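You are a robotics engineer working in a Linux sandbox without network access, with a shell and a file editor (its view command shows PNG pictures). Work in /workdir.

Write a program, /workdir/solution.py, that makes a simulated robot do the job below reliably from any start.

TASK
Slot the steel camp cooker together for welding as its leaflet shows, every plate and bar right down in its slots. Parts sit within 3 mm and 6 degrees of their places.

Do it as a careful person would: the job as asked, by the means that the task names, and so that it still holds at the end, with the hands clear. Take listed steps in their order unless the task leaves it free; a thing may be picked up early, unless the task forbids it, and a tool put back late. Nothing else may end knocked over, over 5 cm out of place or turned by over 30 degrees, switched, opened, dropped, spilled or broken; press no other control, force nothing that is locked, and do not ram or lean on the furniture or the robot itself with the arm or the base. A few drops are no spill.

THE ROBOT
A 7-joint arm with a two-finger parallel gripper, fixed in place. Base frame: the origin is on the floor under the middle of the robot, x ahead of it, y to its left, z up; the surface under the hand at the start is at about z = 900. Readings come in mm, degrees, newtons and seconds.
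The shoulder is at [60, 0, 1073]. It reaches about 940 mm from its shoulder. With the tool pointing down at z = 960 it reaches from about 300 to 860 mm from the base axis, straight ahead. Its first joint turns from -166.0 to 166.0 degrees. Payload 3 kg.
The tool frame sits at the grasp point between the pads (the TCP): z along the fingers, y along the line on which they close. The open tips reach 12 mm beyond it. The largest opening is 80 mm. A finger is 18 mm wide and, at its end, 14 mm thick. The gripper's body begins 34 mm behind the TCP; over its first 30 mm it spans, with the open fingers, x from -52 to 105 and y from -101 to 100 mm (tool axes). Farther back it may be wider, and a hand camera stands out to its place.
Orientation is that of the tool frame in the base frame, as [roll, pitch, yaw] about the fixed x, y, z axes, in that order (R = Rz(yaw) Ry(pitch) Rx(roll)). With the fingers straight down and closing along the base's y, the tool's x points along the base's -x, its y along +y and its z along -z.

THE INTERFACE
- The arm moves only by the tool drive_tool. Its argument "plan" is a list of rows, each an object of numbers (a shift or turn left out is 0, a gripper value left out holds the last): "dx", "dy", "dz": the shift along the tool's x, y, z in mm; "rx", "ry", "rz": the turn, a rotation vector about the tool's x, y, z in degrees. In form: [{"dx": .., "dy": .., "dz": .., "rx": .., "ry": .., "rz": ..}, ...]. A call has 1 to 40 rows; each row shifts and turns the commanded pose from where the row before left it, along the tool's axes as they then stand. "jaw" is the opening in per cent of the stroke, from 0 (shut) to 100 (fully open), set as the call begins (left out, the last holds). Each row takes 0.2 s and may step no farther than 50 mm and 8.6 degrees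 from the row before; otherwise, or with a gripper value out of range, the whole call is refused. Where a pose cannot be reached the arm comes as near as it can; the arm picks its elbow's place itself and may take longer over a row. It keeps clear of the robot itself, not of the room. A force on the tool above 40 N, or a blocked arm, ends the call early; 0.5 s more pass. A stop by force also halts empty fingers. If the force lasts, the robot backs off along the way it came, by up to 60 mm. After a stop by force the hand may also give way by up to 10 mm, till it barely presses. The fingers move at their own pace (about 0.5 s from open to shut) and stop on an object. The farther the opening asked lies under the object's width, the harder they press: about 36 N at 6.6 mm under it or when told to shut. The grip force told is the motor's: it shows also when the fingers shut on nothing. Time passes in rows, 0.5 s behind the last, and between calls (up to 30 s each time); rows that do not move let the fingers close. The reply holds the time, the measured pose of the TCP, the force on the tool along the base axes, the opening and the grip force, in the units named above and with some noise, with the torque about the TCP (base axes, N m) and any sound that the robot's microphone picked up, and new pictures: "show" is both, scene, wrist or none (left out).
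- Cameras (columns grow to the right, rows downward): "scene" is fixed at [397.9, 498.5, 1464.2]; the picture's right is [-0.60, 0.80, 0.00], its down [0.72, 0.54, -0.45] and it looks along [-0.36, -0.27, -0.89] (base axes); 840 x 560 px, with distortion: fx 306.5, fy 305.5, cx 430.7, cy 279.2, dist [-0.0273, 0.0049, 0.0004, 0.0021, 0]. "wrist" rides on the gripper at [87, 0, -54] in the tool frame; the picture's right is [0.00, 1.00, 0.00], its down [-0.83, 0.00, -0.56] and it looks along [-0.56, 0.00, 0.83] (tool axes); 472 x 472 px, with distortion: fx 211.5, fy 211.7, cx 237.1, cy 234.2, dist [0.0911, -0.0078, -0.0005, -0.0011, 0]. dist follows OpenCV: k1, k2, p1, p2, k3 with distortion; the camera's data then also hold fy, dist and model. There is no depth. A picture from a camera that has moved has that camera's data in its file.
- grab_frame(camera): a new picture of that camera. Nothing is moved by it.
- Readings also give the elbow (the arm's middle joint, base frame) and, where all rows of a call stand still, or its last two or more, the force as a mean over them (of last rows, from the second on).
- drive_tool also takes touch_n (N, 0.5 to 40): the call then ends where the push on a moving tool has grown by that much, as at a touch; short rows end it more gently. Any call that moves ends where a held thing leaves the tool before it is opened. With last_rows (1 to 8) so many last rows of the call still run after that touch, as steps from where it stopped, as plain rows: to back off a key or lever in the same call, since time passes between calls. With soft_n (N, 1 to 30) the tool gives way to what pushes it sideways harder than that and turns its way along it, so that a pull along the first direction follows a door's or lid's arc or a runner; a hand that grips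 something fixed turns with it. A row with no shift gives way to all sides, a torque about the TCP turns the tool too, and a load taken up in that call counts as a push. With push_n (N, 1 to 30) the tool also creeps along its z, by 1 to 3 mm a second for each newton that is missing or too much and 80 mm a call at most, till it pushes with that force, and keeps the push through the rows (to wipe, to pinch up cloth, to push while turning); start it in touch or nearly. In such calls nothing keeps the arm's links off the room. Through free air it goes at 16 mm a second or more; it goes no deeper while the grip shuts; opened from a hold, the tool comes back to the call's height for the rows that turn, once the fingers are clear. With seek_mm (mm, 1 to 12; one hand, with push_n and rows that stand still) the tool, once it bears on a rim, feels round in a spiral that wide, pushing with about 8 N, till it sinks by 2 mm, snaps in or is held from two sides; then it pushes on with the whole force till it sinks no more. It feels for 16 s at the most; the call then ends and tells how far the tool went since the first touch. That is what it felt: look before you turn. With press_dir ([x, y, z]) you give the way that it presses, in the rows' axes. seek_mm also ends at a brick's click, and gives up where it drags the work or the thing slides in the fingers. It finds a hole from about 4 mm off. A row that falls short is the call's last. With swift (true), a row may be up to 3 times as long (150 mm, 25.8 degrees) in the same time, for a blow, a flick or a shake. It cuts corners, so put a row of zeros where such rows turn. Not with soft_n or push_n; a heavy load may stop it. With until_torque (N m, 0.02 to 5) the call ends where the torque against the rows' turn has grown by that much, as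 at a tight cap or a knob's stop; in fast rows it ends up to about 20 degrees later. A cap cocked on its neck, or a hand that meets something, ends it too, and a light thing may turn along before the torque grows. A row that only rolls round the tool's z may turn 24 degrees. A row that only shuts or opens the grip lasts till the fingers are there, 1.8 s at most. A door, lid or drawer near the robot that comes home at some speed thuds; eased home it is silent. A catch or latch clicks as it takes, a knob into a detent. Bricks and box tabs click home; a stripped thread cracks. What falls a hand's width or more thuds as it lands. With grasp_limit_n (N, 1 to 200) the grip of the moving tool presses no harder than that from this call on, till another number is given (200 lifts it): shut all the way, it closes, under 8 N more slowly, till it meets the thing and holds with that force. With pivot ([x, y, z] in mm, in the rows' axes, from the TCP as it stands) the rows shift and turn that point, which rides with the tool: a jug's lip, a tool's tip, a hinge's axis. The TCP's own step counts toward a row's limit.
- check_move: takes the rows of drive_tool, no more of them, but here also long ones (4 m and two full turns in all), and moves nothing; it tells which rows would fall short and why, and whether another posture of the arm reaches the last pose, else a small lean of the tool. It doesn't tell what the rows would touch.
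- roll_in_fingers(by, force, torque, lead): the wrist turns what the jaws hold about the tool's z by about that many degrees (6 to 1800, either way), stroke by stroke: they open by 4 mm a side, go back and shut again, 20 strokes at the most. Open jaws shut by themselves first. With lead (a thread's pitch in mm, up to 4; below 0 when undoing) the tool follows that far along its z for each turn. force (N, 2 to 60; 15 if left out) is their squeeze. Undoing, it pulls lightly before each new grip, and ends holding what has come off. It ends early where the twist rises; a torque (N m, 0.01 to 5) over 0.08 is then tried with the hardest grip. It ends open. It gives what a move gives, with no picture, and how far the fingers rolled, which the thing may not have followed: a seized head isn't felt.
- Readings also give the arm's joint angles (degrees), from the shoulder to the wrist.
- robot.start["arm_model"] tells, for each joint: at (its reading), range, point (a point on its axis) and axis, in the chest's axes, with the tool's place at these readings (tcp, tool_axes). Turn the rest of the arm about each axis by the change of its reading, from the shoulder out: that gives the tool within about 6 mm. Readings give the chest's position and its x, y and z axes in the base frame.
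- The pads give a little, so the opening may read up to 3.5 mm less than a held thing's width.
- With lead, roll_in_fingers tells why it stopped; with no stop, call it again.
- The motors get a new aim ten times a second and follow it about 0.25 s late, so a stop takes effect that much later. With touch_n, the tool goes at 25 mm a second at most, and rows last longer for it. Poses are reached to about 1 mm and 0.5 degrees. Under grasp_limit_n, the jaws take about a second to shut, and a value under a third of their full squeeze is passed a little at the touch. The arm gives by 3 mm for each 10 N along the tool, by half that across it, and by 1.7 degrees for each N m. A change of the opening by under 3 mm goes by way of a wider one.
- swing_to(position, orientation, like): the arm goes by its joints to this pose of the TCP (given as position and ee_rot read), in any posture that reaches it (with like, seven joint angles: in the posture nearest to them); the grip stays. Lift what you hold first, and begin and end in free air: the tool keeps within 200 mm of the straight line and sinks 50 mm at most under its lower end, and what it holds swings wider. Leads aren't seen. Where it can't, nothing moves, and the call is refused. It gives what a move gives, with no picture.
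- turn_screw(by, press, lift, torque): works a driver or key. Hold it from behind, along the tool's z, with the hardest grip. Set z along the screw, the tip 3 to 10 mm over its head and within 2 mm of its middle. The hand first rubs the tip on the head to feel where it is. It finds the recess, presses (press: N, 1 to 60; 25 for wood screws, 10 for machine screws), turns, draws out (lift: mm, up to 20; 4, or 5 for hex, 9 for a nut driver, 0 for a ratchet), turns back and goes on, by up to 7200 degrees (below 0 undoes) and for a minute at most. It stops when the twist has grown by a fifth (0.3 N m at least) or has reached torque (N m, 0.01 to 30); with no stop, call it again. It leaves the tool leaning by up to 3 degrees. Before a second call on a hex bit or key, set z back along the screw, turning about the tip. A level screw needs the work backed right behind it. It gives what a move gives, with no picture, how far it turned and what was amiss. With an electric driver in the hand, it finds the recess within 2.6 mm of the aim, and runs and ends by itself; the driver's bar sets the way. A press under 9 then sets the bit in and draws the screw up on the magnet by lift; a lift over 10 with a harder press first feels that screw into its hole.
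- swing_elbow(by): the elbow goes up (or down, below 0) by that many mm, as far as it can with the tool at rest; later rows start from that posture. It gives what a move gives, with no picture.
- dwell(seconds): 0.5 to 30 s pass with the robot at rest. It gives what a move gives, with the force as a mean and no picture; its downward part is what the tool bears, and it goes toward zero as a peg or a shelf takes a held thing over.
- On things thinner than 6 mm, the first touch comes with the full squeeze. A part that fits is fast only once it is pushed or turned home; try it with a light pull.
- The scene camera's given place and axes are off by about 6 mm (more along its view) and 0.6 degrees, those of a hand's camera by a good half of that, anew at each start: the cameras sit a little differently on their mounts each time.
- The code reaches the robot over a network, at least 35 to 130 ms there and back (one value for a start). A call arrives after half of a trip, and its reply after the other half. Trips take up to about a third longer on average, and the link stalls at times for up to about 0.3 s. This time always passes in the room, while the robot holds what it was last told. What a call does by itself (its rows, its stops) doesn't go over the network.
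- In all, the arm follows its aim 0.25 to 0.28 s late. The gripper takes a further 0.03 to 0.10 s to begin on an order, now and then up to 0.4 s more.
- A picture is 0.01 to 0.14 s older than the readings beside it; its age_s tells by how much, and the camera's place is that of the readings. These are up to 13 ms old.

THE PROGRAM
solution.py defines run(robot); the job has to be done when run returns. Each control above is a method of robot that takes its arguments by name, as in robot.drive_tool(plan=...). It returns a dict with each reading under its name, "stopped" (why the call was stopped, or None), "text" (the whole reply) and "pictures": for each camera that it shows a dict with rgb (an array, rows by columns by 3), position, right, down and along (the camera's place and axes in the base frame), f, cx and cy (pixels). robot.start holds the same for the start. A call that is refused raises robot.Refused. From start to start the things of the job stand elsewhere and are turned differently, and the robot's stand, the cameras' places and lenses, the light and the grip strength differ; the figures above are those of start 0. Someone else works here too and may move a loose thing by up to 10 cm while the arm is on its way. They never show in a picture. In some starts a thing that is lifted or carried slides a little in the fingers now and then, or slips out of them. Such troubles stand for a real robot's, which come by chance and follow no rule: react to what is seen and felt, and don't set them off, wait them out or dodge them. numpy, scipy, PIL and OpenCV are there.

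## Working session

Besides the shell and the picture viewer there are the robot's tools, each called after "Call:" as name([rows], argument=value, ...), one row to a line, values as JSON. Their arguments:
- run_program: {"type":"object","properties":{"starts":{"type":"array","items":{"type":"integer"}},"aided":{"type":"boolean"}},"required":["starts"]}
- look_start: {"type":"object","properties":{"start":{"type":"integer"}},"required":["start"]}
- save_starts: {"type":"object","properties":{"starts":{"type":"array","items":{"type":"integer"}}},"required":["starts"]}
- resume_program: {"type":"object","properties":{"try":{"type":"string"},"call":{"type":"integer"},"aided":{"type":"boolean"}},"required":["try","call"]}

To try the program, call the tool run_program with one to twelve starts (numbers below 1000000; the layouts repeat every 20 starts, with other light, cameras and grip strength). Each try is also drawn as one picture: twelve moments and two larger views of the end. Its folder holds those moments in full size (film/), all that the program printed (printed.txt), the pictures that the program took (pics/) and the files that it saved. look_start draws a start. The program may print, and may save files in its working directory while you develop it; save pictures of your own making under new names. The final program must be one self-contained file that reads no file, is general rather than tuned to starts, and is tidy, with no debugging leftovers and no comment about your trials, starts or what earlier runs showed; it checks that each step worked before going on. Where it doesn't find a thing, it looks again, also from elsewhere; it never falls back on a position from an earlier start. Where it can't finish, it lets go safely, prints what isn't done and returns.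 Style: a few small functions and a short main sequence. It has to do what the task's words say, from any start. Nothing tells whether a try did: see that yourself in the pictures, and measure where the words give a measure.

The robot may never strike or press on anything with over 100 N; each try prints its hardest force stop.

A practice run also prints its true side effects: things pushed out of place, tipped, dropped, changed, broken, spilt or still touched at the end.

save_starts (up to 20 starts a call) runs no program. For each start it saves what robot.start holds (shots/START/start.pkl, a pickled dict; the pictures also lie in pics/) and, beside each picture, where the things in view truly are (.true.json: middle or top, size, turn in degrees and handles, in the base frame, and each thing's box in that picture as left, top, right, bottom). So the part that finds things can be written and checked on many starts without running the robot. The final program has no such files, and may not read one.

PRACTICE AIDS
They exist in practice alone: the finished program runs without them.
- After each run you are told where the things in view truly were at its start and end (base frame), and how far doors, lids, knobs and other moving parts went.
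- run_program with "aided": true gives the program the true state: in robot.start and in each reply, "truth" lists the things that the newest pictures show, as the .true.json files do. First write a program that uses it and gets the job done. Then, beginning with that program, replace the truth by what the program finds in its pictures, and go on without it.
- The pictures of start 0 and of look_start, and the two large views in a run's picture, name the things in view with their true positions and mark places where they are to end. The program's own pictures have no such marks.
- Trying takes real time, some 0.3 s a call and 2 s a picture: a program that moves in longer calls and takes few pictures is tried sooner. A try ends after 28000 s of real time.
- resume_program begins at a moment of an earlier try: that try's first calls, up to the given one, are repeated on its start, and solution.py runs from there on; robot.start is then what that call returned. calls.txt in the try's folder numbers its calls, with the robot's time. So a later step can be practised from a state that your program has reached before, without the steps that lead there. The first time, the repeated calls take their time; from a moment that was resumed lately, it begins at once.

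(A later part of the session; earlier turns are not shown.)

```bash
cd /workdir/dev; ls; cat build.sh; wc -l *.py; cat a_geom.py b_vis.py
```

```text
a_geom.py
b_vis.py
build.sh
c_arm.py
d_find.py
e_job.py
mv.py
rec.py
show.py
t1.py
t10.py
t11.py
t12.py
t13.py
t14.py
t15.py
t16.py
t17.py
t18.py
t2.py
t20.py
t21.py
t22.py
t23.py
t24.py
t25.py
t26.py
t27.py
t3.py
t4.py
t5.py
t6.py
t7.py
t8.py
t9.py
util.py
vis.py
x_drop.py
x_flat.py
#!/bin/bash
cd /workdir/dev
if [ "$1" = final ]; then cat [a-f]_*.py | grep -v '#DBG' > ../solution.py; else cat [a-f]_*.py rec.py > ../solution.py; fi
python -m py_compile ../solution.py && wc -l ../solution.py; rm -rf ../__pycache__
  159 a_geom.py
  146 b_vis.py
  128 c_arm.py
  176 d_find.py
  393 e_job.py
   40 mv.py
   30 rec.py
    9 show.py
   17 t1.py
    9 t10.py
   14 t11.py
   21 t12.py
   11 t13.py
    7 t14.py
   13 t15.py
   11 t16.py
   23 t17.py
    4 t18.py
   28 t2.py
    7 t20.py
   10 t21.py
   20 t22.py
    4 t23.py
   19 t24.py
   13 t25.py
   16 t26.py
    8 t27.py
   20 t3.py
   15 t4.py
   13 t5.py
    3 t6.py
   18 t7.py
   10 t8.py
   16 t9.py
   48 util.py
   22 vis.py
   26 x_drop.py
   87 x_flat.py
 1614 total
"""Slots the camp cooker together: grate, two side plates, vent plate, door plate, three pot bars.

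Lengths are in mm, angles in degrees, poses are 4 x 4 matrices. A part's frame lies in the middle
of its top, with x along it, y across it (the way the fingers close) and z up.
"""
import itertools
from collections import namedtuple

import cv2
import numpy as np
from numpy.linalg import inv, norm
from scipy.spatial import cKDTree
from scipy.spatial.transform import Rotation

BENCH_Z = 900.0


# ---------------------------------------------------------------- poses

def pose(xyz=(0, 0, 0), yaw=0.0, pitch=0.0, roll=0.0):
    T = np.eye(4)
    T[:3, :3] = Rotation.from_euler("xyz", [roll, pitch, yaw], degrees=True).as_matrix()
    T[:3, 3] = xyz
    return T


def twist(v):
    """The pose made of a shift v[:3] and a rotation vector v[3:]."""
    T = pose(v[:3])
    T[:3, :3] = Rotation.from_rotvec(v[3:], degrees=True).as_matrix()
    return T


def offset(A, B):
    """Shift and rotation vector that lead from A to B, in A's axes."""
    D = inv(A) @ B
    return np.r_[D[:3, 3], Rotation.from_matrix(D[:3, :3]).as_rotvec(degrees=True)]


def apply(T, points):
    return np.asarray(points, float) @ T[:3, :3].T + T[:3, 3]


def raised(T, height):
    return pose((0, 0, height)) @ T


def heading(v):
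    return np.degrees(np.arctan2(v[1], v[0]))


def upright(T):
    return pose(T[:3, 3], heading(T[:3, 1]) - 90)


def unit(v):
    return v / np.maximum(norm(v, axis=-1, keepdims=True), 1e-9)


# ---------------------------------------------------------------- shapes

class Slab:
    """Flat stock: closed outlines in its frame's x-z plane, with a thickness along y."""

    def __init__(self, loops, thickness, frame=np.eye(4)):
        self.a = np.vstack(loops).astype(float)
        self.b = np.vstack([np.roll(loop, -1, axis=0) for loop in loops]).astype(float)
        self.half, self.frame = thickness / 2, frame

    def edges(self):
        h = self.half
        for (x0, z0), (x1, z1) in zip(self.a, self.b):
            yield apply(self.frame, [(x0, -h, z0), (x1, -h, z1)])
            yield apply(self.frame, [(x0, h, z0), (x1, h, z1)])
            yield apply(self.frame, [(x0, -h, z0), (x0, h, z0)])

    def hides(self, T, eye, points):
        """Which of the points the slab covers, as seen from eye, when its part is at T."""
        into = inv(T @ self.frame)
        eye = apply(into, eye)
        ray = apply(into, points) - eye
        ray -= 0.3 * unit(ray)
        low = np.insert(self.a.min(0), 1, -self.half)
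        high = np.insert(self.a.max(0), 1, self.half)
        t = (np.array([low, high]) - eye)[:, None] / np.where(ray == 0, 1e-9, ray)
        enter, leave = np.maximum(t.min(0).max(1), 0), np.minimum(t.max(0).min(1), 1)
        hidden = enter < leave
        start = (eye + (enter[hidden, None] + 1e-6) * ray[hidden])[:, None, ::2]
        run = ((leave - enter)[hidden, None] * ray[hidden])[:, None, ::2]
        side, gap = self.b - self.a, self.a - start
        det = run[..., 0] * side[:, 1] - run[..., 1] * side[:, 0] + 1e-12
        on_run = (gap[..., 0] * side[:, 1] - gap[..., 1] * side[:, 0]) / det
        on_side = (gap[..., 0] * run[..., 1] - gap[..., 1] * run[..., 0]) / det
        ahead = (on_side >= 0) & (on_side < 1) & (on_run > 0)
        hidden[hidden] = (ahead.sum(1) % 2 == 1) | (ahead & (on_run < 1)).any(1)
        return hidden


class Shape:
    """A part made of slabs, with points sampled along all its edges.

    As it is laid out, its top is so high over the bench, and a rack hides it up to rim.
    """

    def __init__(self, *slabs, top=0.0, rim=0.0):
        self.slabs, self.top, self.rim = slabs, BENCH_Z + top, BENCH_Z + rim
        points, along, ids = [], [], []
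        for i, (a, b) in enumerate(e for slab in slabs for e in slab.edges()):
            length = norm(b - a)
            if length > 2.9:
                for s in np.linspace(1.3, length - 1.3, max(3, int(length / 2.5))):
                    points.append(a + s * unit(b - a))
                    along.append(unit(b - a))
                    ids.append(i)
        self.points, self.along, self.ids = np.array(points), np.array(along), np.array(ids)
        self.length, self.width, self.height = np.ptp(self.points, axis=0)
        self.sunk = rim - top + self.height


def rectangle(x, z, length, height):
    return [(x + i * length / 2, z + k * height / 2) for i, k in ((-1, -1), (1, -1), (1, 1), (-1, 1))]


def slot(x, z, depth):
    """Left to right, a 5 mm slot with a chamfered mouth; it runs up from z if depth is positive."""
    c = z + np.sign(depth) * 1.5
    return [(x - 4, z), (x - 2.5, c), (x - 2.5, z + depth), (x + 2.5, z + depth), (x + 2.5, c), (x + 4, z)]


def tab(x, z, width, depth):
    left, right, end = x - width / 2, x + width / 2, z - depth
    return [(left, z), (left, end + 1.5), (left + 1.5, end), (right - 1.5, end), (right, end + 1.5), (right, z)]


def outline(length, height, top=(), bottom=()):
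    upper = [(-length / 2, 0), *itertools.chain(*top), (length / 2, 0)]
    lower = [(-length / 2, -height), *itertools.chain(*bottom), (length / 2, -height)]
    return upper + lower[::-1]


def lying(loops, thickness):
    return Slab(loops, thickness, pose((0, 0, -thickness / 2), roll=90))


END_OUTLINE = outline(150, 100, bottom=[slot(x, -100, 50) for x in (-55, 55)])
BAR_OUTLINE = outline(144, 30, bottom=[slot(x, -30, 9) for x in (-55, 55)])
BASE = Shape(lying([rectangle(0, 0, 170, 170)] + [rectangle(0, y, 41.6, 4.6) for y in (-30, 30)]
                   + [rectangle(x, y, 25, 5) for x in (-30, 30) for y in (-55, 55)], 6), top=26)
GRATE = Shape(lying([rectangle(0, 0, 96, 63)] + [rectangle(x, 0, 6, 44) for x in range(-36, 37, 12)], 3),
              *[Slab([outline(96, 20, bottom=[tab(0, -20, 40, 7)])], 3, pose((0, y, -3))) for y in (-30, 30)], top=30)
SIDE = Shape(Slab([outline(150, 100, [slot(x, 0, -50 if abs(x) > 50 else -8) for x in (-55, -30, 0, 30, 55)],
                           [tab(x, -100, 24, 11) for x in (-30, 30)])], 4), top=115, rim=30)
VENT = Shape(Slab([END_OUTLINE], 4), top=104, rim=30)
DOOR = Shape(Slab([END_OUTLINE, rectangle(0, -50, 64, 50)], 4), top=104, rim=30)
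BAR = Shape(Slab([BAR_OUTLINE], 4), top=34, rim=16)
FLAT_BAR = Shape(lying([np.add(BAR_OUTLINE, (0, 15))], 4), top=4)
BAR_RACK = Shape(lying([rectangle(0, 0, 168, 136)] + [rectangle(0, y, 156, 5) for y in (-50, 0, 50)], 16), top=16)
FINGER = Shape(Slab([[(0.2, 12), (16, 12), (18, -10), (30, -36), (8, -36), (6, -14), (0.2, -11)]], 23, pose(yaw=90)))
PALM = Shape(Slab([rectangle(0, -69, 28, 70)], 210))


# ---------------------------------------------------------------- pictures

class Part:
    def __init__(self, shape, at):
        self.shape, self.at = shape, at


def camera_of(picture):
    T = pose(picture["position"])
    T[:3, :3] = Rotation.from_matrix(np.column_stack([picture[k] for k in ("right", "down", "along")])).as_matrix()
    return T


class View:
    """One picture. The hand camera's views have the tool's pose and share the camera's mounting on it."""

    def __init__(self, picture, tool=None, opening=0.0, mounting=None):
        self.focal = np.array([picture["f"], picture.get("fy", picture["f"])])
        self.centre = np.array([picture["cx"], picture["cy"]])
        self.dist = picture.get("dist", np.zeros(5))
        self.rgb = np.asarray(picture["rgb"], np.float32)
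        self.light = cv2.GaussianBlur((self.rgb / 255) ** 2.2, (0, 0), 0.6)
        self.carrier, self.mounting, self.hand = np.eye(4), camera_of(picture), []
        if tool is not None:
            fingers = [Part(FINGER, tool @ pose(yaw=yaw) @ pose((0, opening / 2, 0))) for yaw in (0, 180)]
            self.carrier, self.mounting, self.hand = tool, mounting, [Part(PALM, tool), *fingers]

    @property
    def camera(self):
        return self.carrier @ self.mounting

    def project(self, points):
        p = apply(inv(self.camera), points)
        x, y = (p[..., i] / np.maximum(p[..., 2], 1e-3) for i in (0, 1))
        k1, k2, p1, p2, k3 = self.dist
        r2 = x * x + y * y
        k = 1 + r2 * (k1 + r2 * (k2 + r2 * k3))
        uv = np.stack([x * k + 2 * p1 * x * y + p2 * (r2 + 2 * x * x),
                       y * k + 2 * p2 * x * y + p1 * (r2 + 2 * y * y)], -1)
        return np.where((r2 < 4)[..., None], uv * self.focal + self.centre, -1000)

    def shows(self, uv, margin=3):
        return ((uv > margin) & (uv < np.array(self.rgb.shape[1::-1]) - 1 - margin)).all(-1)

    def sees(self, points, parts):
        seen = self.shows(self.project(points))
        for part in [*parts, *self.hand]:
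            for slab in part.shape.slabs:
                seen[seen] = ~slab.hides(part.at, self.camera[:3, 3], points[seen])
        return seen


def sample(image, uv):
    uv = uv.astype(np.float32)
    return cv2.remap(image, uv[..., 0], uv[..., 1], cv2.INTER_CUBIC, borderMode=cv2.BORDER_REPLICATE)


class Edges:
    """The edge points of a part that one view sees, each with the contrast found across it."""

    def __init__(self, view, part, others, reach):
        points = apply(part.at, part.shape.points)
        along = view.project(points + 0.1 * part.shape.along @ part.at[:3, :3].T) - view.project(points)
        seen = view.sees(points, [part, *others]) & (norm(along, axis=1) > 0.012) & (points[:, 2] > part.shape.rim)
        self.view, self.part, self.points, self.count = view, part, part.shape.points[seen], seen.sum()
        if self.count:
            self.uv, along = view.project(points[seen]), unit(along[seen])
            self.normal = along[:, ::-1] * (1, -1)
            self.steps = np.arange(-reach, reach + 0.1, 0.5)
            line = self.uv[:, None] + np.arange(-reach - 0.5, reach + 0.6, 0.5)[:, None] * self.normal[:, None]
            light = sum(sample(view.light, line + s * along[:, None]) for s in (-0.8, 0, 0.8)) / 3
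            self.rise = norm(light[:, 2:] - light[:, :-2], axis=2)
            self.contrast = 3.6 * self.rise / (abs(light[:, 1:-1].mean(2)) + 0.005) ** 0.75
            self.weight = np.ones(self.count)
            i, j = cKDTree(self.uv).query_pairs(6, output_type="ndarray").T
            ids, apart = part.shape.ids[seen], self.uv[i] - self.uv[j]
            crowded = ((ids[i] != ids[j]) & (abs((along[i] * along[j]).sum(1)) > 0.95)
                       & (abs((apart * self.normal[i]).sum(1)) < 2.2) & (norm(apart, axis=1) < 3))
            self.weight[np.r_[i[crowded], j[crowded]]] = 0.15

    def shift(self, points):
        return ((self.view.project(points) - self.uv) * self.normal).sum(1)

    def slopes(self):
        """Pixels across each edge per mm and degree: six columns for the part, six for the camera."""
        points = apply(self.part.at, self.points)
        slope = np.column_stack([self.shift(points + d) - self.shift(points - d) for d in 0.05 * np.eye(3)]) * 10
        columns = []
        for T, sign in ((self.part.at, 1), (self.view.camera, -1)):
            local = sign * slope @ T[:3, :3]
            columns += [local, np.radians(np.cross(apply(inv(T), points), local))]
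        return np.hstack(columns)

    def misses(self, window):
        """How far each edge in the picture lies from the model's, and how distinct it is."""
        before, here, after = self.rise[:, :-2], self.rise[:, 1:-1], self.rise[:, 2:]
        miss = self.steps[1:-1] + 0.25 * (after - before) / np.maximum(2 * here - before - after, 1e-6)
        miss -= self.shift(apply(self.part.at, self.points))[:, None]
        contrast = self.contrast[:, 1:-1] * ((here >= before) & (here > after))
        distinct = contrast ** 2 / (contrast ** 2 + 0.3 ** 2)
        best = np.arange(self.count), (distinct * np.sqrt(contrast) * np.exp(-(miss / window) ** 2 / 2)).argmax(1)
        return np.clip(miss[best], -50, 50), distinct[best]


def edges_in(views, part, others, reach):
    found = [Edges(view, part, [o for o in others if o is not part], reach) for view in views]
    return [edges for edges in found if edges.count]


def search(views, part, others, span, step):
    """Moves the part to the pose, on a grid within +-span, where most of its edges show."""
    found = edges_in(views, part, others, 30)
    axes = [np.arange(-int(s / step), int(s / step) + 1) * step for s in span]
    grid = np.array(list(itertools.product(*axes)), np.float32)
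    score = -1e-3 * norm(grid, axis=1)
    for edges in found:
        merit = edges.weight[:, None] * edges.contrast / (edges.contrast + 0.5)
        merit[:, [0, -1]] = 0
        for slope, row in zip(edges.slopes()[:, :6].astype(np.float32), merit):
            score += row.take((2 * (grid @ slope) + len(row) / 2).astype(int), mode="clip")
    part.at = part.at @ twist(grid[score.argmax()])


def refine(views, part, others, freedom, camera_freedom=(0,) * 6):
    """Fits the part's pose, and the hand camera's mounting if it is given freedom, to the edges.

    A freedom is the expected error in mm and degrees. Returns the share of edges that agree.
    """
    stiffness = 1 / np.maximum(np.r_[freedom, camera_freedom], 1e-4) ** 2
    moved, agreement = np.zeros(12), 0.0
    for window in (2.0, 1.0):
        found = edges_in(views, part, others, 6)
        for scale in np.array([1, 0.7, 0.5, 0.4]) * window if found else ():
            miss, distinct = np.hstack([edges.misses(window) for edges in found])
            slopes = np.vstack([edges.slopes() for edges in found])
            worth = np.hstack([edges.weight for edges in found])
            weighted = slopes.T * worth * distinct / (1 + (miss / scale) ** 2) ** 2
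            step = np.linalg.solve(weighted @ slopes + np.diag(stiffness), weighted @ miss - stiffness * moved)
            moved += step
            part.at = part.at @ twist(step[:6])
            if any(camera_freedom):
                views[0].mounting[:] = views[0].mounting @ twist(step[6:])
            agreement = worth @ ((abs(miss) < 0.7) & (distinct > 0.3)) / max(worth.sum(), 20)
    return agreement
```

```bash
cd /workdir/dev; cat c_arm.py d_find.py
```

```text
# ---------------------------------------------------------------- the arm

SHOULDER = np.array([60.0, 0.0, 1073.0])
TRAVEL_Z = BENCH_Z + 180


class Trouble(Exception):
    """A step did not work."""


def hand_at(xyz, yaw, lean=0.0):
    """The tool pointing down with its camera on the side of yaw; a positive lean lifts the camera."""
    return pose(xyz, yaw, roll=180) @ pose(pitch=lean)


def bearing(point):
    return heading(point[:2] - SHOULDER[:2])


def facing_robot(T, side):
    """T, turned half round if its given side does not point toward the robot."""
    return T if apply(inv(T), SHOULDER) @ side > 0 else T @ pose(yaw=180)


def stretch(T):
    """Distance from shoulder to wrist with the tool at T; the straight arm has 719 mm."""
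    x, y, z = apply(inv(T), SHOULDER)
    return np.hypot(np.hypot(x, y) - 88, z + 207)


def wrist_angle(T):
    """The last joint's angle with the tool at T; it turns from -209 to 119 degrees."""
    return (225 - heading(apply(inv(T), SHOULDER))) % 360 - 225


def within_reach(T, limit=690, pivot=None):
    """T, leant toward the robot about the pivot as far as the arm's length asks."""
    about = pose(T[:3, 3] if pivot is None else pivot, bearing(T[:3, 3]))
    for lean in np.arange(0, 60, 0.25):
        leant = about @ pose(pitch=-lean) @ inv(about) @ T
        if stretch(leant) <= limit:
            return leant
    raise Trouble("it is out of reach")


class Arm:
    def __init__(self, robot):
        self.robot, self.now = robot, robot.start
        self.aim, self.mounting = self.tool, inv(self.tool) @ camera_of(self.now["pictures"]["wrist"])

    @property
    def tool(self):
        return pose(self.now["position"], *self.now["ee_rot"][::-1])

    @property
    def load(self):
        """Force and torque on the tool, in base axes."""
        return np.r_[self.now.get("mean force", self.now["contact_force"]), self.now["torque"]]

    @property
    def opening(self):
        return self.now["opening"]

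    def look(self):
        self.drive(rest=1, show="wrist")
        return View(self.now["pictures"]["wrist"], self.tool, self.opening, self.mounting)

    def look_at(self, point, side, lean, height, slant):
        """A picture from that high over the point and slant degrees off, toward side from its bearing."""
        yaw = bearing(point) + side
        eye = apply(pose(point, yaw), (height * np.tan(np.radians(slant)), 0, height))
        self.travel(within_reach(hand_at(eye, yaw, lean) @ pose(-self.mounting[:3, 3]), pivot=point))
        return self.look()

    def arrived(self, reply):
        self.now = reply
        if reply["stopped"] or any(key.startswith("out of reach") for key in reply):
            note('  STOP', str(reply['stopped'])[:62], fmt(self.tool), self.load)  #DBG
            self.aim = self.tool
            return False
        return True

    def drive(self, *goals, pace=20.0, rest=2, **options):
        """Goes straight through the goals, pace mm to a row. Returns False if it was stopped."""
        rows = []
        for goal in goals:
            way = offset(self.aim, goal)
            count = int(max(norm(way[:3]) / pace, norm(way[3:]) / 7)) + 1
            for i in range(count):
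                step = offset(twist(way * i / count), twist(way * (i + 1) / count))
                rows.append(dict(zip(("dx", "dy", "dz", "rx", "ry", "rz"), step.tolist())))
            self.aim = goal
        rows += [{"dz": 0.0}] * rest
        return all(self.arrived(self.robot.drive_tool(plan=rows[i:i + 40], **options)) for i in range(0, len(rows), 40))

    def swing(self, goal):
        """Goes to goal by the joints, ending with the elbow up. Returns False if it was stopped."""
        angles = Rotation.from_matrix(goal[:3, :3]).as_euler("xyz", degrees=True)
        posture = [bearing(goal[:3, 3]), 15, 0, 90, 0, 75, wrist_angle(goal)]
        try:
            reply = self.robot.swing_to(position=goal[:3, 3].tolist(), orientation=angles.tolist(),
                                        like=[float(angle) for angle in posture])
        except self.robot.Refused as refusal:
            raise Trouble(f"the arm cannot get there: {refusal}")
        self.aim = goal
        return self.arrived(reply)

    def grip(self, opening):
        self.drive(rest=4, jaw=opening / 0.8)

    def travel(self, goal, load=0.0):
        """Straight up, across, and straight down to goal, with a load hanging so far under the tool."""
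        first, last = [within_reach(raised(T, max(0, TRAVEL_Z + load - T[2, 3])), 705) for T in (self.aim, goal)]
        if not (self.drive(first, rest=0) and self.swing(last) and self.drive(goal, rest=3)):
            raise Trouble("the arm was stopped on its way")

    def steer(self, goal, **options):
        """A short move that makes up for what the arm now falls behind its aim."""
        return self.drive(goal @ inv(self.tool) @ self.aim, **options)

    def touch(self, goal):
        """Goes slowly toward goal till it touches something. Returns False if it does not."""
        return not self.steer(goal, pace=1, touch_n=3)

    def rise(self, height):
        return self.drive(within_reach(raised(self.aim, height), 715), pace=6, touch_n=25)


# ---------------------------------------------------------------- finding the parts

CELL = 2.0
GOOD_FIT = 0.58
SURVEY = [(180, 10, 400, 22), (100, 15, 340, 20), (100, 0, 200, 25), (150, 15, 230, 12),
          (230, -10, 190, 35), (275, 15, 340, 20), (345, 0, 200, 20)]
CLOSER_LOOK = [(side, 5, 320, 22) for side in (85, 175, 265, 355)]


def edge_map(views, points):
    """The views' mean edge strength on a level grid of points, as a vector at twice the edge's angle."""
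    total, count = np.zeros((*points.shape[:2], 2), np.float32), np.zeros(points.shape[:2], np.float32)
    for view in views:
        uv = view.project(points)
        image, shown = sample(view.light ** 0.3, uv), view.shows(uv)
        gx, gy = cv2.Sobel(image, -1, 1, 0), cv2.Sobel(image, -1, 0, 1)
        edge = np.dstack([(gy * gy - gx * gx).sum(2), -2 * (gx * gy).sum(2)])
        total += edge * (shown / (norm(edge, axis=2) + 0.25))[..., None]
        count += shown
    return total / np.maximum(count, 0.6 * len(views))[..., None]


def likely_places(views, shape, centre, radius, row=(0,), count=4, top=None):
    """Upright poses around centre, best first, where the views show the tops of a row of that shape."""
    ticks = np.arange(-radius, radius, CELL)
    points = np.dstack(np.meshgrid(centre[0] + ticks, centre[1] + ticks, [top or shape.top]))
    edges, on_top = edge_map(views, points), shape.points[:, 2] > -0.01
    tops = np.vstack([shape.points[on_top] + (0, y, 0) for y in row])
    angles = np.tile(heading(shape.along[on_top].T), len(row))
    best, yaws = np.zeros((2, len(ticks), len(ticks)))
    for yaw in range(0, 180, 3):
        cells, doubled = np.round(apply(pose(yaw=yaw), tops) / CELL).astype(int), np.radians(2 * (angles + yaw))
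        half = abs(cells).max()
        kernel = np.zeros((2, 2 * half + 1, 2 * half + 1), np.float32)
        kernel[:, half + cells[:, 1], half + cells[:, 0]] = np.cos(doubled), np.sin(doubled)
        score = sum(cv2.filter2D(edges[..., i], -1, kernel[i], borderType=cv2.BORDER_CONSTANT) for i in (0, 1))
        yaws[score > best] = yaw
        best = np.maximum(best, score)
    for _ in range(count):
        peak = np.unravel_index(best.argmax(), best.shape)
        place = pose(points[peak], yaws[peak])
        yield place
        best[(abs(apply(inv(place), points)) < (shape.length, shape.width / 2 + 6, 1)).all(2)] = 0


def fit(views, part, others, span=4):
    """Fits a standing part that is at most span mm from where it is thought to be."""
    search(views, part, others, (span, span, 0, 0, 0, 2), 1.0)
    return refine(views, part, others, (3, 3, 1, 0.3, 0.2, 2))


def find_row(views, shape, centre, radius, others, row=(0,)):
    """The parts of that shape that stand side by side at the offsets in row; none if they aren't seen."""
    for place in likely_places(views, shape, centre, radius, row):
        parts = [Part(shape, place @ pose((0, y, 0))) for y in row]
        agreement = min(fit(views, part, others + parts) for part in parts)
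        note(' row', fmt(parts[0].at), round(agreement, 2))  #DBG
        if agreement > GOOD_FIT and all(norm((p.at - o.at)[:3, 3]) > 25 for p in parts for o in others):
            return parts
    return []


def resting_places(views, shape, centre, rack):
    """Poses in which a part may have come to rest: level on the bench or on something, or leaning on the rack."""
    for floor in (1, 16, 27):
        yield from likely_places(views, shape, centre, 260, top=BENCH_Z + floor + shape.height)
    if shape is FLAT_BAR:
        for side, slope in itertools.product((0, 180), (34, 45, 60, 75)):
            down = rack.shape.height / np.sin(np.radians(slope)) - shape.width / 2
            yield rack.at @ pose(yaw=side) @ pose((0, rack.shape.width / 2, 0), roll=-slope) @ pose((0, down, 4))


def greyness(views, part):
    """Blue over red along the part's top: about 1 for steel and 0.7 for wood."""
    half, inset = part.shape.length / 2 - 4, max(0, part.shape.width / 2 - 4)
    points = apply(part.at, [[(x, y, 0) for x in np.linspace(-half, half, 20)] for y in (-inset, inset)])
    colours = np.vstack([sample(view.rgb, view.project(points)) for view in views])
    return np.median(colours[..., 2] / (abs(colours[..., 0]) + 1))


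def find_stray(views, shapes, centre, others, rack):
    """A part of one of these shapes that was moved or has fallen near centre; None if there is none."""
    found = [(1.1, None)]
    for shape in shapes:
        for place, yaw in itertools.product(resting_places(views, shape, centre, rack), (0, 180)):
            part = Part(shape, place @ pose(yaw=yaw))
            search(views, part, others, (30, 1.5, 0, 0, 0, 0), 1.5)
            search(views, part, others, (2, 3, 3, 0, 0, 2), 1.0)
            agreement = refine(views, part, others, (3, 3, 1, 0.3, 0.3, 2))
            if all(norm((part.at - other.at)[:2, 3]) > 12 for other in others if other.shape is shape):
                found.append((agreement + 0.5 * min(greyness(views, part), 0.95), part))
                if found[-1][0] > 1.0: note('  stray', shape is FLAT_BAR, fmt(part.at), round(agreement, 2), round(found[-1][0], 2))  #DBG
    return max(found, key=lambda candidate: candidate[0])[1]


def base_as_seen(view, near):
    """Where one view, from a camera that may sit some way off, shows the base; None if it doesn't."""
    seen = Part(BASE, near)
    search([view], seen, [], (21, 21, 0, 0, 0, 3), 1.5)
    search([view], seen, [], (15, 15, 18, 0, 0, 0), 1.5)
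    return seen.at if refine([view], seen, [], (5, 5, 8, 1, 1, 2)) > GOOD_FIT else None


def calibrate(views, base):
    """Fits the hand camera's mounting, and the base, to views of the base from all round."""
    slopes, shifts = [np.zeros((1, 12))], [0]
    for view in views:
        seen = base_as_seen(view, base.at)
        if seen is not None:
            edges = Edges(view, base, [], 1)
            slopes.append(edges.slopes())
            shifts.append(edges.shift(apply(seen, edges.points)))
    note('calib views', len(slopes) - 1)  #DBG
    slopes, shifts = np.vstack(slopes), np.hstack(shifts)
    stiffness = 1 / np.array([10, 10, 2, 1e-4, 1e-4, 5, 4, 4, 7, 0.5, 0.5, 0.5]) ** 2
    step = np.linalg.solve(slopes.T @ slopes + np.diag(stiffness), slopes.T @ shifts)
    base.at = base.at @ twist(step[:6])
    views[0].mounting[:] = views[0].mounting @ twist(step[6:])
    return refine(views, base, [], (5, 5, 2, 0, 0, 2), (3, 3, 5, 0.5, 0.5, 0.5))


def find_base(arm):
    """Looks down on the places that the scene picture suggests, then around the hand's start."""
    start, scene = arm.tool[:3, 3], View(arm.robot.grab_frame(camera="scene")["pictures"]["scene"])
    spots = [place[:3, 3] for place in likely_places([scene], BASE, SHOULDER + (350, 0, 0), 750, count=3)]
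    spots += [apply(pose((*SHOULDER[:2], BASE.top), bearing(start) + turn), (550, 0, 0)) for turn in (0, -35, 35)]
    for spot in [spot for spot in spots if 300 < norm((spot - SHOULDER)[:2]) < 850]:
        views = [arm.look_at(spot, *SURVEY[0])]
        base = Part(BASE, next(likely_places(views, BASE, spot, 400)))
        if base_as_seen(views[0], base.at) is not None:
            views += [arm.look_at(base.at[:3, 3], *how) for how in SURVEY[1:]]
            calibrate(views, base)
            agreement = calibrate(views, base)
            note('base', fmt(base.at), round(agreement, 2), fmt(arm.mounting))  #DBG
            if agreement > GOOD_FIT + 0.1:
                return base, views
    raise Trouble("the base was not found")


def find_parts(arm, base, views):
    """The loose parts: the grate on the bench, the plates and bars in their racks."""
    parts = []
    for shape, row in (SIDE, (-30, 30)), (VENT, (-30, 30)), (BAR, (-50, 0, 50)), (GRATE, (0,)):
        found = find_row(views, shape, base.at[:3, 3], 520, [base, *parts], row)
        for aside in (0, -260, 0), (0, 260, 0), (0, 0, 0):
            if not found:
                spot = apply(pose(base.at[:3, 3], bearing(base.at[:3, 3])), aside)
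                found = find_row([arm.look_at(spot, *how) for how in CLOSER_LOOK], shape, spot, 360, [base, *parts], row)
        if not found:
            raise Trouble("not all the parts were found")
        parts += found
    ends = [part for part in parts if part.shape is VENT]
    between = (ends[0].at[:3, 3] + ends[1].at[:3, 3]) / 2
    views = [arm.look_at(between, 180, 15, 170, slant) for slant in (0, 25)]
    note('windows', [window_shown(views, end, parts) for end in ends])  #DBG
    max(ends, key=lambda end: window_shown(views, end, parts)).shape = DOOR
    return parts


def window_shown(views, plate, parts):
    """The mean contrast along the edges of the door's window, were this plate the door."""
    found = edges_in(views, Part(DOOR, plate.at), [part for part in parts if part is not plate], 1)
    window = [(abs(edges.points[:, 0]) < 33) & (edges.points[:, 2] < -20) for edges in found]
    contrast = np.hstack([0] + [edges.contrast[inside].max(1) for edges, inside in zip(found, window)])
    return np.mean(contrast / (contrast + 0.5))


def clutter(views, centre):
    """Points around centre, at the height of the hand, on or under edges that all the views agree on."""
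    ticks, heights = np.arange(-190, 190, CELL), BENCH_Z + np.arange(50, 165, 4)
    layers = [np.dstack(np.meshgrid(centre[0] + ticks, centre[1] + ticks, [z])) for z in heights]
    points = np.vstack([layer[norm(edge_map(views, layer), axis=2) > 0.62] for layer in layers])
    points = np.unique(np.round(points[norm((points - centre)[:, :2], axis=1) > 60] / 8) * 8, axis=0)
    return np.vstack([points - (0, 0, drop) for drop in (0, 25, 50)])
```

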